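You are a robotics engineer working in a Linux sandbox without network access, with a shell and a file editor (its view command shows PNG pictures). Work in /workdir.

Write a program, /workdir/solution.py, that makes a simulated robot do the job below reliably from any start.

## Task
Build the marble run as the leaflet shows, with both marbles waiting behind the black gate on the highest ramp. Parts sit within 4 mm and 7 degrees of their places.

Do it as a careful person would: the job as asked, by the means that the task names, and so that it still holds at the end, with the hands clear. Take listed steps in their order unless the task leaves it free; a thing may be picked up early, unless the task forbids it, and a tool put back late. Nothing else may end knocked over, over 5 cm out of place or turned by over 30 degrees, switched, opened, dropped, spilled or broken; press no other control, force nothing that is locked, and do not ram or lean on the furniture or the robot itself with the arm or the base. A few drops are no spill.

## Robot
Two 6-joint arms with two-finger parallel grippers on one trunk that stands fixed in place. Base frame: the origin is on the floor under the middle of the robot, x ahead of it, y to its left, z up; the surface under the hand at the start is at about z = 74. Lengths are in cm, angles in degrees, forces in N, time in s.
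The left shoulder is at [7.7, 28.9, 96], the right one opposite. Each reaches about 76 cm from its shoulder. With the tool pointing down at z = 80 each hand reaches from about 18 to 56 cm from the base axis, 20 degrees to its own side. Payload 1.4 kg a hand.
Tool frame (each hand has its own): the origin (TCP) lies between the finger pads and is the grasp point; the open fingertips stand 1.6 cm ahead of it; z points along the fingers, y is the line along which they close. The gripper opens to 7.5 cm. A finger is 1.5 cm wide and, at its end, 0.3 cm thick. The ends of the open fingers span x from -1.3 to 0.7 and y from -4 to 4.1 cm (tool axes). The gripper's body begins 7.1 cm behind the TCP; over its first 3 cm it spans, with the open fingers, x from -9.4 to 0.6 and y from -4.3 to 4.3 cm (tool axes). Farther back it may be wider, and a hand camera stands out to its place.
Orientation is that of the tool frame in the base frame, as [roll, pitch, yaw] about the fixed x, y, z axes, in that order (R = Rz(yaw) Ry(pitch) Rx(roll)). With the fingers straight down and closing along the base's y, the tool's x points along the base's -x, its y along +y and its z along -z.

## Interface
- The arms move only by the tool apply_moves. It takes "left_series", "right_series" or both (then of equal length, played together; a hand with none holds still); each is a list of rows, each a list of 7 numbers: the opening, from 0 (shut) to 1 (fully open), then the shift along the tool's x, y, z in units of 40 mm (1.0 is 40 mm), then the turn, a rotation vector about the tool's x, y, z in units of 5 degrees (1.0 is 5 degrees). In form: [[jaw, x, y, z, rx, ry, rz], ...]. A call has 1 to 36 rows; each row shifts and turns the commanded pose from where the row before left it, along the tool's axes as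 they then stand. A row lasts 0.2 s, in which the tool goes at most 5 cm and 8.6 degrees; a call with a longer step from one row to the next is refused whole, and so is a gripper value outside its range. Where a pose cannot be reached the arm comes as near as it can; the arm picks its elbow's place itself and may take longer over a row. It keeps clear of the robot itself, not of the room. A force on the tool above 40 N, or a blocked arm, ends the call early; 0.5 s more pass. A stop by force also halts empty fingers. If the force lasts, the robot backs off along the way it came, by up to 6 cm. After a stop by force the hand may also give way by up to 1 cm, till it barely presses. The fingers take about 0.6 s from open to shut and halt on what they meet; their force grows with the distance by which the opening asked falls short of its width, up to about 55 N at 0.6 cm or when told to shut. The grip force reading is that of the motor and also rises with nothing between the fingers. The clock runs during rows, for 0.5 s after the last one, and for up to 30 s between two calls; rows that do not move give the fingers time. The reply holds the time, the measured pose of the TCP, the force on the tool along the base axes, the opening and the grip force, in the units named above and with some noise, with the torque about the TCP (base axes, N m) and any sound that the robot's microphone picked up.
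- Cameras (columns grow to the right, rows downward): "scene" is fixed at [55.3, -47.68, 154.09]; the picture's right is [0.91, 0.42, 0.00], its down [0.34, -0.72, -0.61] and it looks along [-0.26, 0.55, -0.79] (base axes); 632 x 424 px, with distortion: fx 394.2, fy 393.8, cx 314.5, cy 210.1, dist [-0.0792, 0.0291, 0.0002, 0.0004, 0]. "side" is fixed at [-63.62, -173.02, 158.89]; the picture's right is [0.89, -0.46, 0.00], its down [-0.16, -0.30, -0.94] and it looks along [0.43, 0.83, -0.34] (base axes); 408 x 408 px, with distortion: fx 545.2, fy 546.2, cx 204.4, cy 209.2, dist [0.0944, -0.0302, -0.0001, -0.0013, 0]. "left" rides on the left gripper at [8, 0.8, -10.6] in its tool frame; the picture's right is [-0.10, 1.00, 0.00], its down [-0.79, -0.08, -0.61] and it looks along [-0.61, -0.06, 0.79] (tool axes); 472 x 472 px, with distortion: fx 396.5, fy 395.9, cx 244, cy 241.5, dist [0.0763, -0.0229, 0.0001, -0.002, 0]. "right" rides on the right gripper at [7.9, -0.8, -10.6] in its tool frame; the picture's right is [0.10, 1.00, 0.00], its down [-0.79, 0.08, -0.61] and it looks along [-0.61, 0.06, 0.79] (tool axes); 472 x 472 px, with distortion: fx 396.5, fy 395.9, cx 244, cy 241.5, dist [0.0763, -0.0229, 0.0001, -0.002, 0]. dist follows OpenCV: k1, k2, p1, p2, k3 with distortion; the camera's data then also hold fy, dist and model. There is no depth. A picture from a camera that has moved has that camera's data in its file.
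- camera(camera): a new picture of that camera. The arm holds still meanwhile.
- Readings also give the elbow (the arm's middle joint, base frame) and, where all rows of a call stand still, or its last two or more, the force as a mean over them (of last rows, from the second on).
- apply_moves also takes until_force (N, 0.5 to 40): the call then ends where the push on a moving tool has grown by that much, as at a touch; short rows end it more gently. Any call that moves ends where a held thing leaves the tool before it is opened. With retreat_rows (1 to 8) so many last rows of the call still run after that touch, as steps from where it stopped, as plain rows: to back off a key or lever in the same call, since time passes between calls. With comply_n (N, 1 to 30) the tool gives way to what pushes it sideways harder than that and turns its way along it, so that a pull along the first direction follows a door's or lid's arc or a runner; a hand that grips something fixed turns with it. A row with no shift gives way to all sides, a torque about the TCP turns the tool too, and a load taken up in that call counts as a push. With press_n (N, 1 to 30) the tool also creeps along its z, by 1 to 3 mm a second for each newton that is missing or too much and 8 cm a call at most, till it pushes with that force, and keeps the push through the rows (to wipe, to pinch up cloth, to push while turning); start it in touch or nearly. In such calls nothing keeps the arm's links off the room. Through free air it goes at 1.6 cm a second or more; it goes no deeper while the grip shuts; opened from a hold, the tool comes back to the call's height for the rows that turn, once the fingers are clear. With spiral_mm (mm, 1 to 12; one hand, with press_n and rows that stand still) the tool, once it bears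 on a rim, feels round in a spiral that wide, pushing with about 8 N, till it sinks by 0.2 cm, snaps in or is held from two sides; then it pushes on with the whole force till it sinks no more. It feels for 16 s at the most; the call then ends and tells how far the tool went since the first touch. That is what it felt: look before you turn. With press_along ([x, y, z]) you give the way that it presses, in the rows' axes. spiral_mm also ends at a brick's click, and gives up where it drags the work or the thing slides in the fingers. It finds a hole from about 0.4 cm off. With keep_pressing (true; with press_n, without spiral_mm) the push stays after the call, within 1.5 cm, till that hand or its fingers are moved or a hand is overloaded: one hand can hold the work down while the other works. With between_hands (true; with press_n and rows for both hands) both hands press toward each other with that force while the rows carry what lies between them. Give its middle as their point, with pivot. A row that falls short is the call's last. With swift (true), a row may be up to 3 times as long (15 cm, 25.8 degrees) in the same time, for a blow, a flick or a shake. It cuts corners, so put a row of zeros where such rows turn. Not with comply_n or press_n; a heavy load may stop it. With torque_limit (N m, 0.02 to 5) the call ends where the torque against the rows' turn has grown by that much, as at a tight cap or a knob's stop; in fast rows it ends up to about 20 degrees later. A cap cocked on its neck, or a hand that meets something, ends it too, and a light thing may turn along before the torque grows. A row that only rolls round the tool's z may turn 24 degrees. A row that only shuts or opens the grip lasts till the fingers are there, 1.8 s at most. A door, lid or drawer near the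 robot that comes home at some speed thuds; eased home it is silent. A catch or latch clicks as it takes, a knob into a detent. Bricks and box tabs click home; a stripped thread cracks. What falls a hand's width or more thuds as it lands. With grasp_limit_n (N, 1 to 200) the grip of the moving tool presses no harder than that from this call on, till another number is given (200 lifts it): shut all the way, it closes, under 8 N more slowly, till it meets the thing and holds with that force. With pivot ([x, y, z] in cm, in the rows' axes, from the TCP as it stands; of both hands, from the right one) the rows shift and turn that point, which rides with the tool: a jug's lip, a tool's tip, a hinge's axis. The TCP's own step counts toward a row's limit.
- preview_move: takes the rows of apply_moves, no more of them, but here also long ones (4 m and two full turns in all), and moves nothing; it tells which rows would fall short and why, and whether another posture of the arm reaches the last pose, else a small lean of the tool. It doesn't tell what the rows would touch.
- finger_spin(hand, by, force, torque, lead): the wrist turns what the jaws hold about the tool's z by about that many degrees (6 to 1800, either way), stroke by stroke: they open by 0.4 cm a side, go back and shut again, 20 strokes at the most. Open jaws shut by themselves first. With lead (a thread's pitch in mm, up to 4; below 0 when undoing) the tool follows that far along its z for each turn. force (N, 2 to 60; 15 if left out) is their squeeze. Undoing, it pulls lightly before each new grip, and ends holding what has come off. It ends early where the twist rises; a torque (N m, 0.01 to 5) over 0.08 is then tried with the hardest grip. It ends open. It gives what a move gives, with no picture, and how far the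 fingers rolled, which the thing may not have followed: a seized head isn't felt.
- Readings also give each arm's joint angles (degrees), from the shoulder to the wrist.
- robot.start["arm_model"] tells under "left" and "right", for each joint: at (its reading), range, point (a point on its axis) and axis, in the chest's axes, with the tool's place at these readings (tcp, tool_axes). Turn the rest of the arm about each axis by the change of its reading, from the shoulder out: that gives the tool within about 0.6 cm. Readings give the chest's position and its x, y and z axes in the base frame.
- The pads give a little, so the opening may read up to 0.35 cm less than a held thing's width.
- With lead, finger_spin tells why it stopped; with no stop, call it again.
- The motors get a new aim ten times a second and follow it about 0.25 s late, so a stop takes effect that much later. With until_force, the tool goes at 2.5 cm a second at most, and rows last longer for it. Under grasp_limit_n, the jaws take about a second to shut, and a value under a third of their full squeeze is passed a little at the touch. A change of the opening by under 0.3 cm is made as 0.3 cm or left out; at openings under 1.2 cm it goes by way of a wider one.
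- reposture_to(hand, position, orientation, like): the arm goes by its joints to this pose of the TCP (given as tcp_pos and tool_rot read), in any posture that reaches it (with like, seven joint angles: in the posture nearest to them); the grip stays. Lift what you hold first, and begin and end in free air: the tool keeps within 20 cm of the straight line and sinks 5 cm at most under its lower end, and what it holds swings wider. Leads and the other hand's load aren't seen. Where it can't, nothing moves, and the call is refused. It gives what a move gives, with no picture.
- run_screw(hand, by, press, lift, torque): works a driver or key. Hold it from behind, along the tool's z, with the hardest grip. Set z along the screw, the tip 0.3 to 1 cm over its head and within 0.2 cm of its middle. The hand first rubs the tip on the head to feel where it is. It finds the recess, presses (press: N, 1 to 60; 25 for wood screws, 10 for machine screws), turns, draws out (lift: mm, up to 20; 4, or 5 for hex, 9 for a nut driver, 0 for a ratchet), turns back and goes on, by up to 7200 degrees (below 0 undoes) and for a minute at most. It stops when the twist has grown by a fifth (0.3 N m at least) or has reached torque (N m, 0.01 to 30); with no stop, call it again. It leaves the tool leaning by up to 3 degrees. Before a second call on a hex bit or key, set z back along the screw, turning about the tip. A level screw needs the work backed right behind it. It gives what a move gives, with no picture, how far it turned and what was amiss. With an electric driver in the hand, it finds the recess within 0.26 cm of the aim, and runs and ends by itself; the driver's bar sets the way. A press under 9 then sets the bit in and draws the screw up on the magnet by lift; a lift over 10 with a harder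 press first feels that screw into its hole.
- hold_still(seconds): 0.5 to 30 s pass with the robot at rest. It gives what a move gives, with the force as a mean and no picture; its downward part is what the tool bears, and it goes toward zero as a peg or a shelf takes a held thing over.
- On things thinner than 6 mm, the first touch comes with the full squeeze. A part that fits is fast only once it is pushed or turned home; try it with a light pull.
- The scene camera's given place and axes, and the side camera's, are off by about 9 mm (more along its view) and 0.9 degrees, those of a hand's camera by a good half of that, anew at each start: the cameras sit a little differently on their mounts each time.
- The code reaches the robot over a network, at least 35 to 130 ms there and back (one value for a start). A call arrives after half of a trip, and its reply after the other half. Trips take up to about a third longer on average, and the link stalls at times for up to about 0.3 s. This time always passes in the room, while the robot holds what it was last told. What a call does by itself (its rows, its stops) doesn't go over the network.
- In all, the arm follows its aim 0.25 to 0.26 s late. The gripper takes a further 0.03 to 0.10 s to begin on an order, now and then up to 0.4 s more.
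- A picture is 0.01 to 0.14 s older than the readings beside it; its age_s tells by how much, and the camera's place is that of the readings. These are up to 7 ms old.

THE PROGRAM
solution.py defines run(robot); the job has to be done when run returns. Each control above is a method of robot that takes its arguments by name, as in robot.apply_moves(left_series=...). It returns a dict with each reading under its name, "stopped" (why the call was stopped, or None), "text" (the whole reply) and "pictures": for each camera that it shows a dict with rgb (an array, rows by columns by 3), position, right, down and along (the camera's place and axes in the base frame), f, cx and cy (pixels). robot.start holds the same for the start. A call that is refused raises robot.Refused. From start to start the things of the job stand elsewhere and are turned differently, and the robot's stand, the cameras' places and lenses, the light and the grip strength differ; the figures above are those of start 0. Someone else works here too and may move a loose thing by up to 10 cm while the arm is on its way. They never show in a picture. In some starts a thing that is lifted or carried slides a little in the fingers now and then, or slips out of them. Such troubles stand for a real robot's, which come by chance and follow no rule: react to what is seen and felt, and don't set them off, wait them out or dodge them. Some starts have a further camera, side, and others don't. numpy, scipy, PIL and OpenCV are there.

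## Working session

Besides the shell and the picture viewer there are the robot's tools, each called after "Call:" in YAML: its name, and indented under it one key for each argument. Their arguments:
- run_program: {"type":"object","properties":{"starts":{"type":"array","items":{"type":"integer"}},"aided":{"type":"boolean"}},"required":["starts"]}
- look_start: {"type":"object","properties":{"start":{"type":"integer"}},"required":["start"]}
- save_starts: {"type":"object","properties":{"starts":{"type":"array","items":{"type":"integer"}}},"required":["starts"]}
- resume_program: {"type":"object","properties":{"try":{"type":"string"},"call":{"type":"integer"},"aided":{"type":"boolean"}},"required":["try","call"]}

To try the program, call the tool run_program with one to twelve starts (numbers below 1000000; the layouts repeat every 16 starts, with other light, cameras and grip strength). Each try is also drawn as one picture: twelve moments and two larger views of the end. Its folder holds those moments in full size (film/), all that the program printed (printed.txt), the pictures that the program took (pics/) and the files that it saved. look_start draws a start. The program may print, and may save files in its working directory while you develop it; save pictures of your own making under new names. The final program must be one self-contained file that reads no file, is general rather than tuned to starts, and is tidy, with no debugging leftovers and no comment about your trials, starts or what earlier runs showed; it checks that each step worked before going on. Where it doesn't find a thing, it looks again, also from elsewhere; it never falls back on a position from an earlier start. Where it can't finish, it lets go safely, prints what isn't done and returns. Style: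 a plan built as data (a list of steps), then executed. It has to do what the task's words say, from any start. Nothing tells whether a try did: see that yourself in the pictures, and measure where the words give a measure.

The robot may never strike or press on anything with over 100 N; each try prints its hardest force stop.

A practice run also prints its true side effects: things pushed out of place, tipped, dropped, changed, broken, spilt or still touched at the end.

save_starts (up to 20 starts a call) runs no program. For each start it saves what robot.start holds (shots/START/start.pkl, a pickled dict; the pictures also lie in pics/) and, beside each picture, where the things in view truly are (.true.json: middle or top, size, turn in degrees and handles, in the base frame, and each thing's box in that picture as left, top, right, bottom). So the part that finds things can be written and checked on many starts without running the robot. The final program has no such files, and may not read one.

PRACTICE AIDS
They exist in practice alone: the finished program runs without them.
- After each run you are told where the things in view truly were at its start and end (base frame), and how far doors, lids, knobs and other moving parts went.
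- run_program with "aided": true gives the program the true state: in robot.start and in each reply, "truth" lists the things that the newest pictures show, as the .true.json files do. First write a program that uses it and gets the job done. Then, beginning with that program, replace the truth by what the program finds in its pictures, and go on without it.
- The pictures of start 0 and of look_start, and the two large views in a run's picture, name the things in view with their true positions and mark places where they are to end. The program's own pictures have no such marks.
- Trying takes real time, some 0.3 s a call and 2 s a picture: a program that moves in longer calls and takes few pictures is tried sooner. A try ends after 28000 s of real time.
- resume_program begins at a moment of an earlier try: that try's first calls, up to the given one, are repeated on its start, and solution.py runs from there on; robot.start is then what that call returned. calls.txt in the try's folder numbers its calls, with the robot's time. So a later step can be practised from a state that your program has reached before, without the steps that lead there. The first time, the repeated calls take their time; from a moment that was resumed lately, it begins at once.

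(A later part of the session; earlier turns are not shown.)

View /workdir/tmp/m.png

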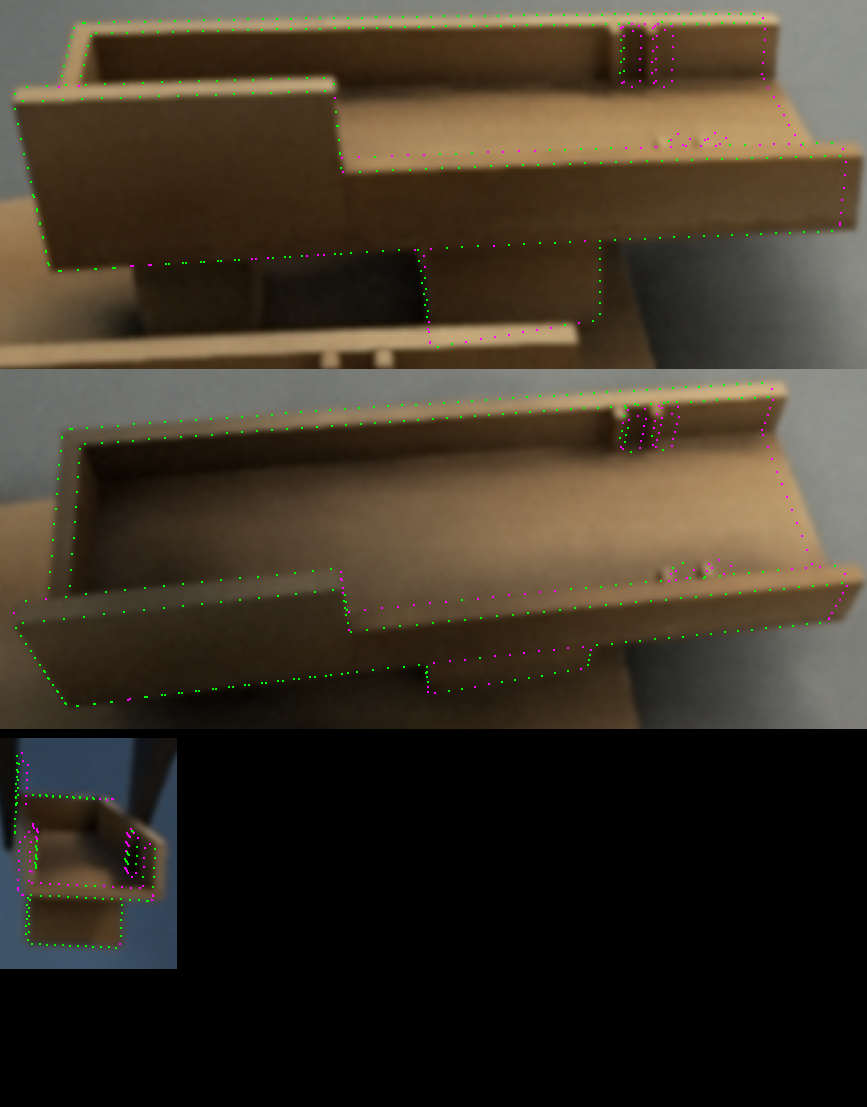

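```bash
cd /workdir && ls -la . src tmp runs && cat src/head.py src/a_geom.py
```

```text
.:
total 68
drwxr-xr-x  8 agent agent  4096 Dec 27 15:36 .
drwxr-xr-x 22 root  root   4096 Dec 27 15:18 ..
-rw-r--r--  1 agent agent  1975 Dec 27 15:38 dev.py
-rw-r--r--  1 agent agent  2433 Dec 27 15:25 explib.py
-rw-r--r--  1 agent agent  1444 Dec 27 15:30 explib2.py
-rw-r--r--  1 agent agent  1575 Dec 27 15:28 kin.py
-rw-r--r--  1 agent agent   945 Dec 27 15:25 mont.py
drwxr-xr-x  2 agent agent  4096 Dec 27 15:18 pics
drwxr-xr-x  8 agent agent  4096 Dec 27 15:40 runs
drwxr-xr-x 32 agent agent  4096 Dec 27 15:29 shots
-rw-r--r--  1 agent agent 11240 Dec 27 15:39 solution.py
drwxr-xr-x  2 agent agent  4096 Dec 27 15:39 src
drwxr-xr-x  3 agent agent  4096 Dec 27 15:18 start0
drwxr-xr-x  2 agent agent  4096 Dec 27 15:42 tmp

runs:
total 32
drwxr-xr-x 8 agent agent 4096 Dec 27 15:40 .
drwxr-xr-x 8 agent agent 4096 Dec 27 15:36 ..
drwxr-xr-x 3 agent agent 4096 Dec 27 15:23 002_start1
drwxr-xr-x 4 agent agent 4096 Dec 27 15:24 003_start0
drwxr-xr-x 4 agent agent 4096 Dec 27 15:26 004_start0
drwxr-xr-x 4 agent agent 4096 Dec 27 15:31 006_start0
drwxr-xr-x 4 agent agent 4096 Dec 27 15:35 007_start0
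drwxr-xr-x 4 agent agent 4096 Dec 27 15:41 008_start0

src:
total 36
drwxr-xr-x 2 agent agent  4096 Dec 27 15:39 .
drwxr-xr-x 8 agent agent  4096 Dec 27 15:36 ..
-rw-r--r-- 1 agent agent  3360 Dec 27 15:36 a_geom.py
-rw-r--r-- 1 agent agent 16528 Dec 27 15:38 b_vision.py
-rw-r--r-- 1 agent agent   168 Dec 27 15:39 head.py

tmp:
total 47852
drwxr-xr-x 2 agent agent     4096 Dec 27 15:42 .
drwxr-xr-x 8 agent agent     4096 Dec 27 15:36 ..
-rw-r--r-- 1 agent agent     4330 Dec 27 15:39 arm0.py
-rw-r--r-- 1 agent agent   105218 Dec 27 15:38 b1.pkl
-rw-r--r-- 1 agent agent     1060 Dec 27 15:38 b1.py
-rw-r--r-- 1 agent agent      489 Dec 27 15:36 col.py
-rw-r--r-- 1 agent agent     1808 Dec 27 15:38 e1.py
-rw-r--r-- 1 agent agent      733 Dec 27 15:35 f1.py
-rw-r--r-- 1 agent agent     1075 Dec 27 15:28 k1.py
-rw-r--r-- 1 agent agent   468570 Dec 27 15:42 m.png
-rw-r--r-- 1 agent agent  2029824 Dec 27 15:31 m2.png
-rw-r--r-- 1 agent agent      840 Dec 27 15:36 o1.py
-rw-r--r-- 1 agent agent     2780 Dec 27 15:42 r1.py
-rw-r--r-- 1 agent agent 40110367 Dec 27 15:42 robs.pkl
-rw-r--r-- 1 agent agent  1564946 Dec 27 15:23 sc0.png
-rw-r--r-- 1 agent agent  1612780 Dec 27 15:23 sc1.png
-rw-r--r-- 1 agent agent  1621374 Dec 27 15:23 sc2.png
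-rw-r--r-- 1 agent agent  1423996 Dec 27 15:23 sc3.png
-rw-r--r-- 1 agent agent     2096 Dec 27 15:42 shapefit.py
import itertools
import math

import cv2
import numpy as np
from scipy import ndimage
from scipy.spatial import ConvexHull
from scipy.spatial.transform import Rotation
# ---------------------------------------------------------------- geometry

EX, EY, EZ = np.eye(3)


def unit(v):
    v = np.asarray(v, float)
    return v / np.maximum(np.linalg.norm(v, axis=-1, keepdims=True), 1e-12)


def turn(vector):
    """Rotation matrix of a rotation vector in degrees."""
    return cv2.Rodrigues(np.radians(np.asarray(vector, float)))[0]


def turn_of(matrix):
    """Rotation vector, in degrees, of a rotation matrix."""
    return Rotation.from_matrix(matrix).as_rotvec(degrees=True)


def pose(place=(0, 0, 0), axes=None):
    m = np.eye(4)
    m[:3, 3] = place
    if axes is not None:
        m[:3, :3] = axes
    return m


def flat(x, y, z, yaw=0.0):
    return pose((x, y, z), turn((0, 0, yaw)))


def inverse(m):
    return pose(-m[:3, :3].T @ m[:3, 3], m[:3, :3].T)


def apply(m, points):
    return np.asarray(points, float) @ m[:3, :3].T + m[:3, 3]


def nudge(six):
    """Pose of a shift (cm) and a rotation vector (degrees)."""
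    return pose(six[:3], turn(six[3:]))


def six_of(m):
    return np.r_[m[:3, 3], turn_of(m[:3, :3])]


def gap(a, b):
    """Distance (cm) and angle (degrees) between two poses."""
    d = six_of(inverse(a) @ b)
    return np.linalg.norm(d[:3]), np.linalg.norm(d[3:])


def yaw_of(m):
    return math.degrees(math.atan2(m[1, 0], m[0, 0]))


def tilt_of(m):
    return math.degrees(math.acos(np.clip(m[2, 2], -1, 1)))


def wrap(angle, period=360.0):
    return (angle + period / 2) % period - period / 2


def raised(m, height):
    return pose((0, 0, height)) @ m


class Solid:
    """A convex body: the hull of some corners."""

    def __init__(self, corners):
        self.corners = np.asarray(corners, float)
        planes = np.unique(ConvexHull(self.corners).equations.round(5), axis=0)
        self.normals, self.offsets = planes[:, :3], planes[:, 3]
        self.middle = (self.corners.min(0) + self.corners.max(0)) / 2
        self.radius = np.linalg.norm(self.corners - self.middle, axis=1).max()

    def distance(self, points):
        """Lower bound of the distance to the body; below zero inside it."""
        return (points @ self.normals.T + self.offsets).max(axis=-1)

    def blocks(self, eye, points):
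        """Which of the points the body hides from the eye."""
        start = self.normals @ eye + self.offsets
        rate = (points - eye) @ self.normals.T
        rate[np.abs(rate) < 1e-9] = 1e-9
        at = -start / rate
        enter = np.where(rate < 0, at, 0).max(axis=1)
        leave = np.where(rate > 0, at, 1).min(axis=1)
        return np.minimum(leave, 1) > np.maximum(enter, 0)

    def edges(self):
        """Each edge as its two ends and the normals of its two faces."""
        on = np.abs(self.corners @ self.normals.T + self.offsets) < 1e-3
        for i, j in itertools.combinations(range(len(self.corners)), 2):
            faces = self.normals[on[i] & on[j]]
            if len(faces) == 2:
                yield self.corners[i], self.corners[j], faces[0], faces[1]


def block(xs, ys, zs, frame=None):
    corners = np.array(list(itertools.product(xs, ys, zs)), float)
    return Solid(corners if frame is None else apply(frame, corners))


def circle(radius, z=0.0, count=16, at=(0, 0)):
    a = (np.arange(count) + 0.5) * 2 * np.pi / count
    return np.c_[at[0] + radius * np.cos(a), at[1] + radius * np.sin(a), np.full(count, z)]
```

```bash
cd /workdir && cat src/b_vision.py && cat dev.py && cat kin.py
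```

```text
# ---------------------------------------------------------------- vision

def ramp_up(x, low, high):
    return np.clip((x - low) / (high - low), 0, 1)


def tint_of(rgb, name):
    """How surely (0 to 1) white-balanced pixels have the named colour."""
    total = rgb.sum(axis=-1) + 12
    r, g, b = np.moveaxis(rgb, -1, 0) / total
    if name == 'red':
        return ramp_up(r - g, 0.13, 0.22) * ramp_up(r - g - 4.5 * (g - b), -0.08, 0.06)
    if name == 'orange':
        return (ramp_up(r - g - (g - b), 0.03, 0.10)
                * ramp_up(r - g - 5.5 * (g - b), 0.06, -0.06))
    if name == 'yellow':
        return ramp_up((g - b) - (r - g), 0.11, 0.18) * ramp_up(r - g, -0.04, 0.0)
    if name == 'green':
        return ramp_up(g - r, 0.05, 0.12) * ramp_up(g - b - 0.3 * (g - r), -0.01, 0.04)
    if name == 'teal':
        return (ramp_up(np.minimum(g, b) - r, 0.08, 0.16)
                * ramp_up(np.abs(g - b) - 0.3 * (g - r), 0.04, -0.01))
    if name == 'blue':
        return ramp_up(b - g, 0.07, 0.13) * ramp_up(b - g - 0.9 * (g - r), -0.03, 0.03)
    if name == 'wood':
        return ramp_up(r - b, 0.05, 0.10) * ramp_up((g - b) - (r - g), -0.10, -0.04)
    if name == 'white':
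        return ramp_up(r - b, 0.14, 0.07) * ramp_up(total, 150, 260)
    return ramp_up(total, 190, 110) * ramp_up(np.abs(r - b), 0.22, 0.12)      # black


class Picture:
    """A camera picture; eye is the camera's pose (right, down, along) in the room."""

    def __init__(self, data):
        rgb = np.asarray(data['rgb'], np.float32)
        self.size = np.array(rgb.shape[1::-1])
        self.rgb = cv2.GaussianBlur(rgb * self.balance(rgb), (0, 0), 0.6)
        self.focal = np.array([data['f'], data.get('fy', data['f'])])
        self.centre = np.array([data['cx'], data['cy']])
        self.dist = np.asarray(data.get('dist', np.zeros(5)), float)
        axes = Rotation.from_matrix(np.c_[data['right'], data['down'], data['along']])
        self.eye = pose(data['position'], axes.as_matrix())
        self.hiders = []

    @staticmethod
    def balance(rgb):
        """Gains that make the nearly grey things in the picture grey."""
        pixels = rgb[::4, ::4].reshape(-1, 3)
        gains = np.ones(3, np.float32)
        for spread in (0.25, 0.18):
            now = pixels * gains
            top = now.max(axis=1)
            grey = (top > 55) & (pixels.max(axis=1) < 245) & (np.ptp(now, axis=1) < spread * top)
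            if grey.sum() > 200:
                mean = np.median(pixels[grey] / pixels[grey].mean(axis=1, keepdims=True), axis=0)
                gains = np.clip(np.float32([1.0, 1.01, 0.97]) / mean, 0.88, 1.14)
        return gains

    def pixels(self, points):
        """Pixels of points given in the camera's frame."""
        xy = points[..., :2] / np.maximum(points[..., 2:], 0.5)
        x, y = xy[..., 0], xy[..., 1]
        k1, k2, p1, p2, _ = self.dist
        r2 = np.minimum(x * x + y * y, 1.3)
        grow = 1 + r2 * (k1 + k2 * r2)
        bent = np.stack([x * grow + 2 * p1 * x * y + p2 * (r2 + 2 * x * x),
                         y * grow + 2 * p2 * x * y + p1 * (r2 + 2 * y * y)], axis=-1)
        return bent * self.focal + self.centre

    def project(self, points):
        return self.pixels(apply(inverse(self.eye), points))

    def rays(self, pixels):
        """Directions in the room along which these pixels look."""
        matrix = np.array([[self.focal[0], 0, self.centre[0]],
                           [0, self.focal[1], self.centre[1]], [0, 0, 1]])
        xy = cv2.undistortPoints(np.asarray(pixels, float).reshape(-1, 1, 2), matrix, self.dist)
        return unit(np.c_[xy[:, 0], np.ones(len(xy))] @ self.eye[:3, :3].T)

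    def at_height(self, pixels, z):
        rays = self.rays(pixels)
        return self.eye[:3, 3] + rays * ((z - self.eye[2, 3]) / np.minimum(rays[:, 2:], -1e-3))

    def inside(self, pixels, border=2):
        return ((pixels >= border) & (pixels <= self.size - 1 - border)).all(axis=-1)

    def sample(self, pixels, image=None):
        grid = np.asarray(pixels, np.float32)
        rows = grid.reshape(len(grid), -1, 2)
        values = cv2.remap(self.rgb if image is None else image, rows, None, cv2.INTER_LINEAR,
                           borderMode=cv2.BORDER_REPLICATE)
        return values.reshape(grid.shape[:-1] + values.shape[2:])


class Shape:
    """A body made of solids, with sample points along its edges.

    Each sample has a place, a tangent, the normals of the two faces that meet there, a
    kind (outer edge, inner edge, or outline of a round face) and the body's colour there.
    """
    OUTER, INNER, ROUND = range(3)

    def __init__(self, solids=(), tint='', step=0.25):
        self.solids, self.step = [], step
        self.rows, self.kinds, self.tints = np.zeros((0, 4, 3)), np.zeros(0, int), np.zeros(0, 'U8')
        self.add(solids, tint)

    def add_samples(self, rows, kind, tint):
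        rows = np.asarray(rows, float).reshape(-1, 4, 3)
        self.rows = np.concatenate([self.rows, rows])
        self.kinds = np.r_[self.kinds, np.full(len(rows), kind)]
        self.tints = np.r_[self.tints, np.full(len(rows), tint, 'U8')]

    def along(self, a, b):
        count = max(1, round(np.linalg.norm(b - a) / self.step))
        return a + np.outer((np.arange(count) + 0.5) / count, b - a)

    def add(self, solids, tint):
        self.solids += solids
        quadrants = np.array([(-1, -1), (1, -1), (-1, 1), (1, 1)])
        for solid in solids:
            for a, b, n1, n2 in solid.edges():
                points = self.along(a, b)
                probes = points[:, None] + 0.02 * quadrants @ [n1, n2]
                filled = np.any([s.distance(probes) < 0 for s in self.solids], axis=0)
                for point, fill in zip(points, filled):
                    if fill.sum() == 1:
                        self.add_samples([point, unit(b - a), n1, n2], self.OUTER, tint)
                    elif fill.sum() == 3:
                        s1, s2 = quadrants[fill.argmin()]
                        self.add_samples([point, unit(b - a), s1 * n1, s2 * n2], self.INNER, tint)

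    def add_circle(self, radius, z, up, out, tint, at=(0, 0)):
        """The round edge between a face that looks up or down and one that looks out or in."""
        for point in circle(radius, z, round(2 * np.pi * radius / self.step), at):
            away = unit(point - (*at, z))
            self.add_samples([point, np.cross(EZ, away), up * EZ, out * away], self.OUTER, tint)

    def samples(self, eye):
        return self.rows, self.kinds, self.tints

    def hides(self, eye, points):
        hidden = np.zeros(len(points), bool)
        rays = unit(points - eye)
        for solid in self.solids:
            to = solid.middle - eye
            near = np.flatnonzero(to @ to - (rays @ to) ** 2 < solid.radius ** 2)
            if len(near):
                hidden[near] |= solid.blocks(eye, points[near])
        return hidden


class Outline:
    """The edges of a shape that a picture shows when the shape has a given pose to its camera."""

    def __init__(self, picture, shape, seen, hiders=()):
        self.picture = picture
        eye = inverse(seen)[:3, 3]
        rows, kinds, tints = shape.samples(eye)
        point, tangent, n1, n2 = np.moveaxis(rows, 1, 0)
        pixels = picture.pixels(apply(seen, point))
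        keep = picture.inside(pixels) & (apply(seen, point)[:, 2] > 2)
        self.whole = (~shape.hides(eye, point + 0.03 * (n1 + n2)))
        keep &= self.whole
        for other, other_seen in hiders:
            to_other = inverse(other_seen) @ seen
            keep[keep] = ~other.hides(apply(to_other, eye),
                                      apply(to_other, (point + 0.08 * (n1 + n2))[keep]))
        ray = unit(point - eye)
        across = np.cross(ray, tangent)
        keep &= np.linalg.norm(across, axis=1) > 0.2
        point, n1, n2, ray, across, tangent = (v[keep] for v in (point, n1, n2, ray, across, tangent))
        across = unit(across) * np.sign((across * (n1 + n2)).sum(axis=1, keepdims=True) + 1e-9)
        self.points, self.kinds, self.tints, self.pixels = point, kinds[keep], tints[keep], pixels[keep]
        run = unit(picture.pixels(apply(seen, point + 0.01 * tangent)) - self.pixels)
        out = picture.pixels(apply(seen, point + 0.01 * across)) - self.pixels
        normal = run[:, ::-1] * (1, -1)
        self.normals = normal * np.sign((normal * out).sum(axis=1, keepdims=True) + 1e-12)
        facing = np.maximum((ray * n1).sum(axis=1), (ray * n2).sum(axis=1))
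        self.rim = (facing > -0.02) & (self.kinds != Shape.INNER)
        # Of two faces that both show, the one that looks more upward is the brighter.
        up = (picture.eye @ seen)[2, :3]
        side = np.sign(((n1 - n2) * across).sum(axis=1)) * np.where(self.kinds == Shape.INNER, -1, 1)
        lift = (n1 - n2) @ up
        self.brighter = np.where(~self.rim & (np.abs(lift) > 0.6), side * np.sign(lift), 0)
        self.weights = np.where(self.kinds == Shape.INNER, 0.4, 1.0)

    def __len__(self):
        return len(self.points)

    def search(self, reach):
        """Find the steps in the picture up to reach pixels to either side of each sample."""
        self.reach = reach
        steps = np.arange(-reach - 3, reach + 4)
        line = self.pixels[:, None] + steps[:, None] * self.normals[:, None]
        run = 1.5 * self.normals[:, None, ::-1] * (1, -1)
        left, middle, right = (self.picture.sample(line + k * run) for k in (-1, 0, 1))
        colour = (left + middle + right) / 3
        slope = (colour[:, 2:] - colour[:, :-2]) / 2
        size = np.sqrt((slope ** 2).mean(axis=2))
        askew = np.sqrt((((right - left) / 3)[:, 3:-3] ** 2).mean(axis=2))
        before, here, after = size[:, 1:-3], size[:, 2:-2], size[:, 3:-1]
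        peak = (here > before) & (here >= after)
        self.offsets = steps[3:-3] + peak * 0.5 * (after - before) / (2 * here - before - after + 1e-6) 
        floor = 1.2 + 0.016 * colour[:, 3:-3].mean(axis=2)
        strength = peak * here ** 2 / (here ** 2 + floor ** 2 + 4 * askew ** 2)
        strength *= self.picture.inside(line[:, 3:-3], 1)
        rising = np.sign(slope[:, 2:-2].sum(axis=2))
        strength *= np.where(rising * self.brighter[:, None] < 0, 0.3, 1)
        for name in set(self.tints) - {''}:
            mine = self.tints == name
            tint = tint_of(colour[mine], name)
            within = np.maximum(tint[:, :-6], tint[:, 1:-5])
            beyond = tint[:, 6:]
            rim = self.rim[mine, None]
            if name == 'wood':
                fit = np.where(rim, within, np.minimum(within, beyond))
            else:
                fit = np.where(rim, within * (1 - 0.8 * beyond), np.minimum(within, beyond))
            strength[mine] *= 0.08 + 0.92 * fit
        self.strength = strength

    def shifts(self, seen):
        """How far each sample has moved across its edge, in pixels, at another pose."""
        moved = self.picture.pixels(apply(seen, self.points)) - self.pixels
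        return (moved * self.normals).sum(axis=1)


class Fit:
    """Poses of shapes fitted to the edges in pictures.

    views is a list of (picture, shape, hiders); seen(x) gives, for parameters x, each shape's
    pose in its camera's frame. The parameters start at zero and have the given spread.
    """

    def __init__(self, views, seen, spread, tries=1500):
        self.views, self.seen = views, seen
        self.spread = np.asarray(spread, float)
        self.x = np.zeros(len(self.spread))
        self.match, self.count, self.share, self.score = 0.0, 0, 0.0, 0.0
        self.cover = np.diag(self.spread ** 2)
        if self.trace(None):
            if tries:
                self.x = self.explore(tries)
            for reach in (5, 3):
                if self.trace(reach):
                    self.x = self.x + self.settle(np.zeros(len(self.x)), (1.5, 1.0, 0.8, 0.8, 0.8))
            if self.trace(3):
                self.judge()

    def trace(self, reach):
        now = self.seen(self.x)
        self.outlines = [Outline(picture, shape, seen, hiders)
                         for (picture, shape, hiders), seen in zip(self.views, now)]
        if sum(map(len, self.outlines)) < 8:
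            return False
        columns = []
        for step in np.diag(self.spread * 1e-3):
            moved = self.seen(self.x + step)
            columns.append(np.concatenate([o.shifts(m) for o, m in zip(self.outlines, moved)]))
        self.slopes = np.array(columns).T * 1e3              # pixels for each spread
        if reach is None:
            usual = np.percentile(np.linalg.norm(self.slopes, axis=1), 85)
            reach = int(np.clip(2.5 * usual, 4, 45))
        shown = [o for o in self.outlines if len(o)]
        for outline in shown:
            outline.search(reach)
        self.reach = reach
        self.offsets, self.strength, self.weights = (
            np.concatenate([getattr(o, name) for o in shown])
            for name in ('offsets', 'strength', 'weights'))
        return True

    def nearness(self, z, width):
        miss = self.offsets - (self.slopes @ z)[:, None]
        return self.strength * np.exp(-0.5 * (miss / width) ** 2)

    def settle(self, z, widths):
        """Least squares toward the nearest strong edges; z is in units of the spread."""
        start = self.x / self.spread
        for width in widths:
            near = self.nearness(z, width) ** 2
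            total = near.sum(axis=1) + 1e-9
            aim = (near * self.offsets).sum(axis=1) / total
            weight = self.weights * total / (total + 0.1) / (2 * width ** 2)
            self.firmness = (self.slopes.T * weight) @ self.slopes + np.eye(len(z))
            z = np.linalg.solve(self.firmness, self.slopes.T @ (weight * aim) - start)
        return z * self.spread

    def explore(self, tries):
        """The best of many random poses within the spread, each narrowed down."""
        random = np.random.default_rng(0)
        some = random.permutation(len(self.slopes))[:260]
        slopes, strength = self.slopes[some], self.strength[some] * self.weights[some, None]
        rows = np.arange(len(some))
        crowd = random.normal(size=(tries, len(self.x)))
        crowd[0] = 0
        widths = [w for w in (5.0, 3.0, 1.8, 1.1) if w <= max(self.reach / 5, 1.1)]
        for width in widths:
            bell = np.exp(-0.5 * (np.arange(-12, 13) / width) ** 2) - 1
            field = ndimage.grey_dilation(strength, structure=bell[None], mode='constant')
            field = np.pad(np.maximum(field, 0), ((0, 0), (1, 1)))
            field[:, 1:-1] -= 0.7 * field[:, 1:-1].mean(axis=1, keepdims=True)
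            firm = slopes.T @ slopes / len(some) / width ** 2 + 3 * np.eye(len(self.x))
            scatter = np.linalg.cholesky(np.linalg.inv(firm)).T * 0.5
            for _ in range(2):
                index = np.clip(np.rint(crowd @ slopes.T) + self.reach + 1, 0, field.shape[1] - 1)
                score = field[rows, index.astype(int)].mean(axis=1) - 0.003 * (crowd ** 2).sum(axis=1)
                best = self.distinct(crowd[np.argsort(-score)[:200]], slopes, width, 24)
                crowd = np.repeat(best, tries // 40, axis=0)
                crowd = np.r_[best, crowd + random.normal(size=crowd.shape) @ scatter]
        ends = [self.settle(z, (2.0, 1.5, 1.0, 1.0)) / self.spread for z in best[:10]]
        scores = [np.average(self.nearness(z, 0.9).max(axis=1), weights=self.weights)
                  - 0.003 * z @ z for z in ends]
        return ends[int(np.argmax(scores))] * self.spread

    @staticmethod
    def distinct(crowd, slopes, width, count):
        shifts = crowd @ slopes[:60].T
        free, chosen = np.ones(len(crowd), bool), []
        while free.any() and len(chosen) < count:
            chosen.append(free.argmax())
            free &= ((shifts - shifts[chosen[-1]]) ** 2).mean(axis=1) > (0.7 * width) ** 2
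        return crowd[chosen]

    def judge(self):
        near = self.nearness(np.zeros(len(self.x)), 1.0).max(axis=1)
        self.match, self.count = np.average(near, weights=self.weights), len(near)
        self.score = float(self.weights @ (near - 0.25))
        self.share = self.count / max(1, sum(o.whole.sum() for o in self.outlines))
        ends = np.cumsum([len(o) for o in self.outlines])
        self.hits = np.split(near, ends[:-1])
        self.settle(np.zeros(len(self.x)), (0.8,))
        self.cover = np.linalg.inv(self.firmness) * np.outer(self.spread, self.spread)
import itertools, math, pickle, json, glob, time, sys, os
import cv2, numpy as np
from scipy.spatial import ConvexHull
from scipy.spatial.transform import Rotation
from scipy import ndimage, optimize
np.set_printoptions(linewidth=200,suppress=True,precision=2)
def load(*names):
    g=sys._getframe(1).f_globals
    for n in names: exec(compile(open(f'/workdir/src/{n}.py').read(),n,'exec'),g)
def truth(s):
    out={}
    for f in glob.glob(f'/workdir/shots/{s}/pics/*.true.json'):
        for t in json.load(open(f))['things']: out[(t['name'],tuple(t['centre']))]=t
    return list(out.values())
def start(s): return pickle.load(open(f'/workdir/shots/{s}/start.pkl','rb'))
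def sheet(ims,cols,out='/workdir/tmp/m.png'):
    h=max(i.shape[0] for i in ims); w=max(i.shape[1] for i in ims); rows=math.ceil(len(ims)/cols)
    W=np.zeros((rows*h,cols*w,3),np.uint8)
    for k,i in enumerate(ims): W[(k//cols)*h:(k//cols)*h+i.shape[0],(k%cols)*w:(k%cols)*w+i.shape[1]]=i
    cv2.imwrite(out,W[...,::-1])
def draw(fit,k=2,crop=None,which=None,pad=25):
    pics=[]
    for p,_,_ in fit.views:
        if not any(p is q for q in pics): pics.append(p)
    out=[]
    for p in pics:
        im=cv2.resize(np.clip(p.rgb,0,255).astype(np.uint8),None,fx=k,fy=k,interpolation=cv2.INTER_CUBIC)
        allpx=[]
        for i,o in enumerate(fit.outlines):
            if o.picture is not p: continue
            hits=fit.hits[i] if hasattr(fit,'hits') and len(fit.hits[i])==len(o) else np.zeros(len(o))
            for u,h in zip(o.pixels,hits):
                c=(0,255,0) if h>0.4 else (255,0,255)
                x,y=np.rint((u+0.5)*k-0.5).astype(int); im[y:y+1+(k>2),x:x+1+(k>2)]=c
            allpx+=list(o.pixels)
        if crop and allpx:
            a=np.maximum(np.min(allpx,0)-pad,0).astype(int)*k; b=(np.max(allpx,0)+pad).astype(int)*k
            im=im[a[1]:b[1],a[0]:b[0]]
        if p.size[0]==472: im=im[::-1,::-1]
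        out.append(np.ascontiguousarray(im))
    return out
import numpy as np, math
from scipy.spatial.transform import Rotation as Rot
def rotv(v):
    v=np.asarray(v,float); a=math.sqrt(v@v)
    if a<1e-12: return np.eye(3)
    x,y,z=v/a; K=np.array([[0,-z,y],[z,0,-x],[-y,x,0]])
    return np.eye(3)+math.sin(a)*K+(1-math.cos(a))*K@K
def logR(R): return Rot.from_matrix(R).as_rotvec()
class Kin:
    J=[0,1,3,4,5,6]
    def __init__(s,m,chest):
        s.at=np.array(m['at'])[s.J]; s.rng=np.array(m['range'])[s.J]
        s.pt=np.array(m['point'])[s.J]+chest; s.ax=np.array(m['axis'])[s.J]; s.ax/=np.linalg.norm(s.ax,axis=1)[:,None]
        s.tcp=np.array(m['tcp'])+chest; s.R=Rot.from_matrix(np.array(m['tool_axes']).T).as_matrix()
    def fk(s,q,jac=False):
        R=np.eye(3);t=np.zeros(3);A=[];P=[]
        for i in range(6):
            A.append(R@s.ax[i]);P.append(R@s.pt[i]+t)
            Q=rotv(s.ax[i]*math.radians(q[i]-s.at[i]))
            t=t+R@(s.pt[i]-Q@s.pt[i]);R=R@Q
        p=R@s.tcp+t
        if not jac: return p,R@s.R
        A=np.array(A);P=np.array(P)
        return p,R@s.R,np.vstack([np.cross(A,p-P).T,A.T]),P
    def ik(s,p,R,q=None):
        q=np.array([0,20,90,70,90,0.]) if q is None else np.array(q,float)
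        for it in range(60):
            pp,RR,J,_=s.fk(q,True)
            e=np.r_[p-pp,logR(R@RR.T)*15]; J=J.copy(); J[3:]*=15
            if e@e<1e-6: break
            d=np.degrees(np.linalg.solve(J.T@J+0.3*np.eye(6),J.T@e))
            d*=min(1,25/np.abs(d).max())
            q=q+d
        return q,math.sqrt(e@e)
    def margin(s,q): return min((q-s.rng[:,0]).min(),(s.rng[:,1]-q).min())
```

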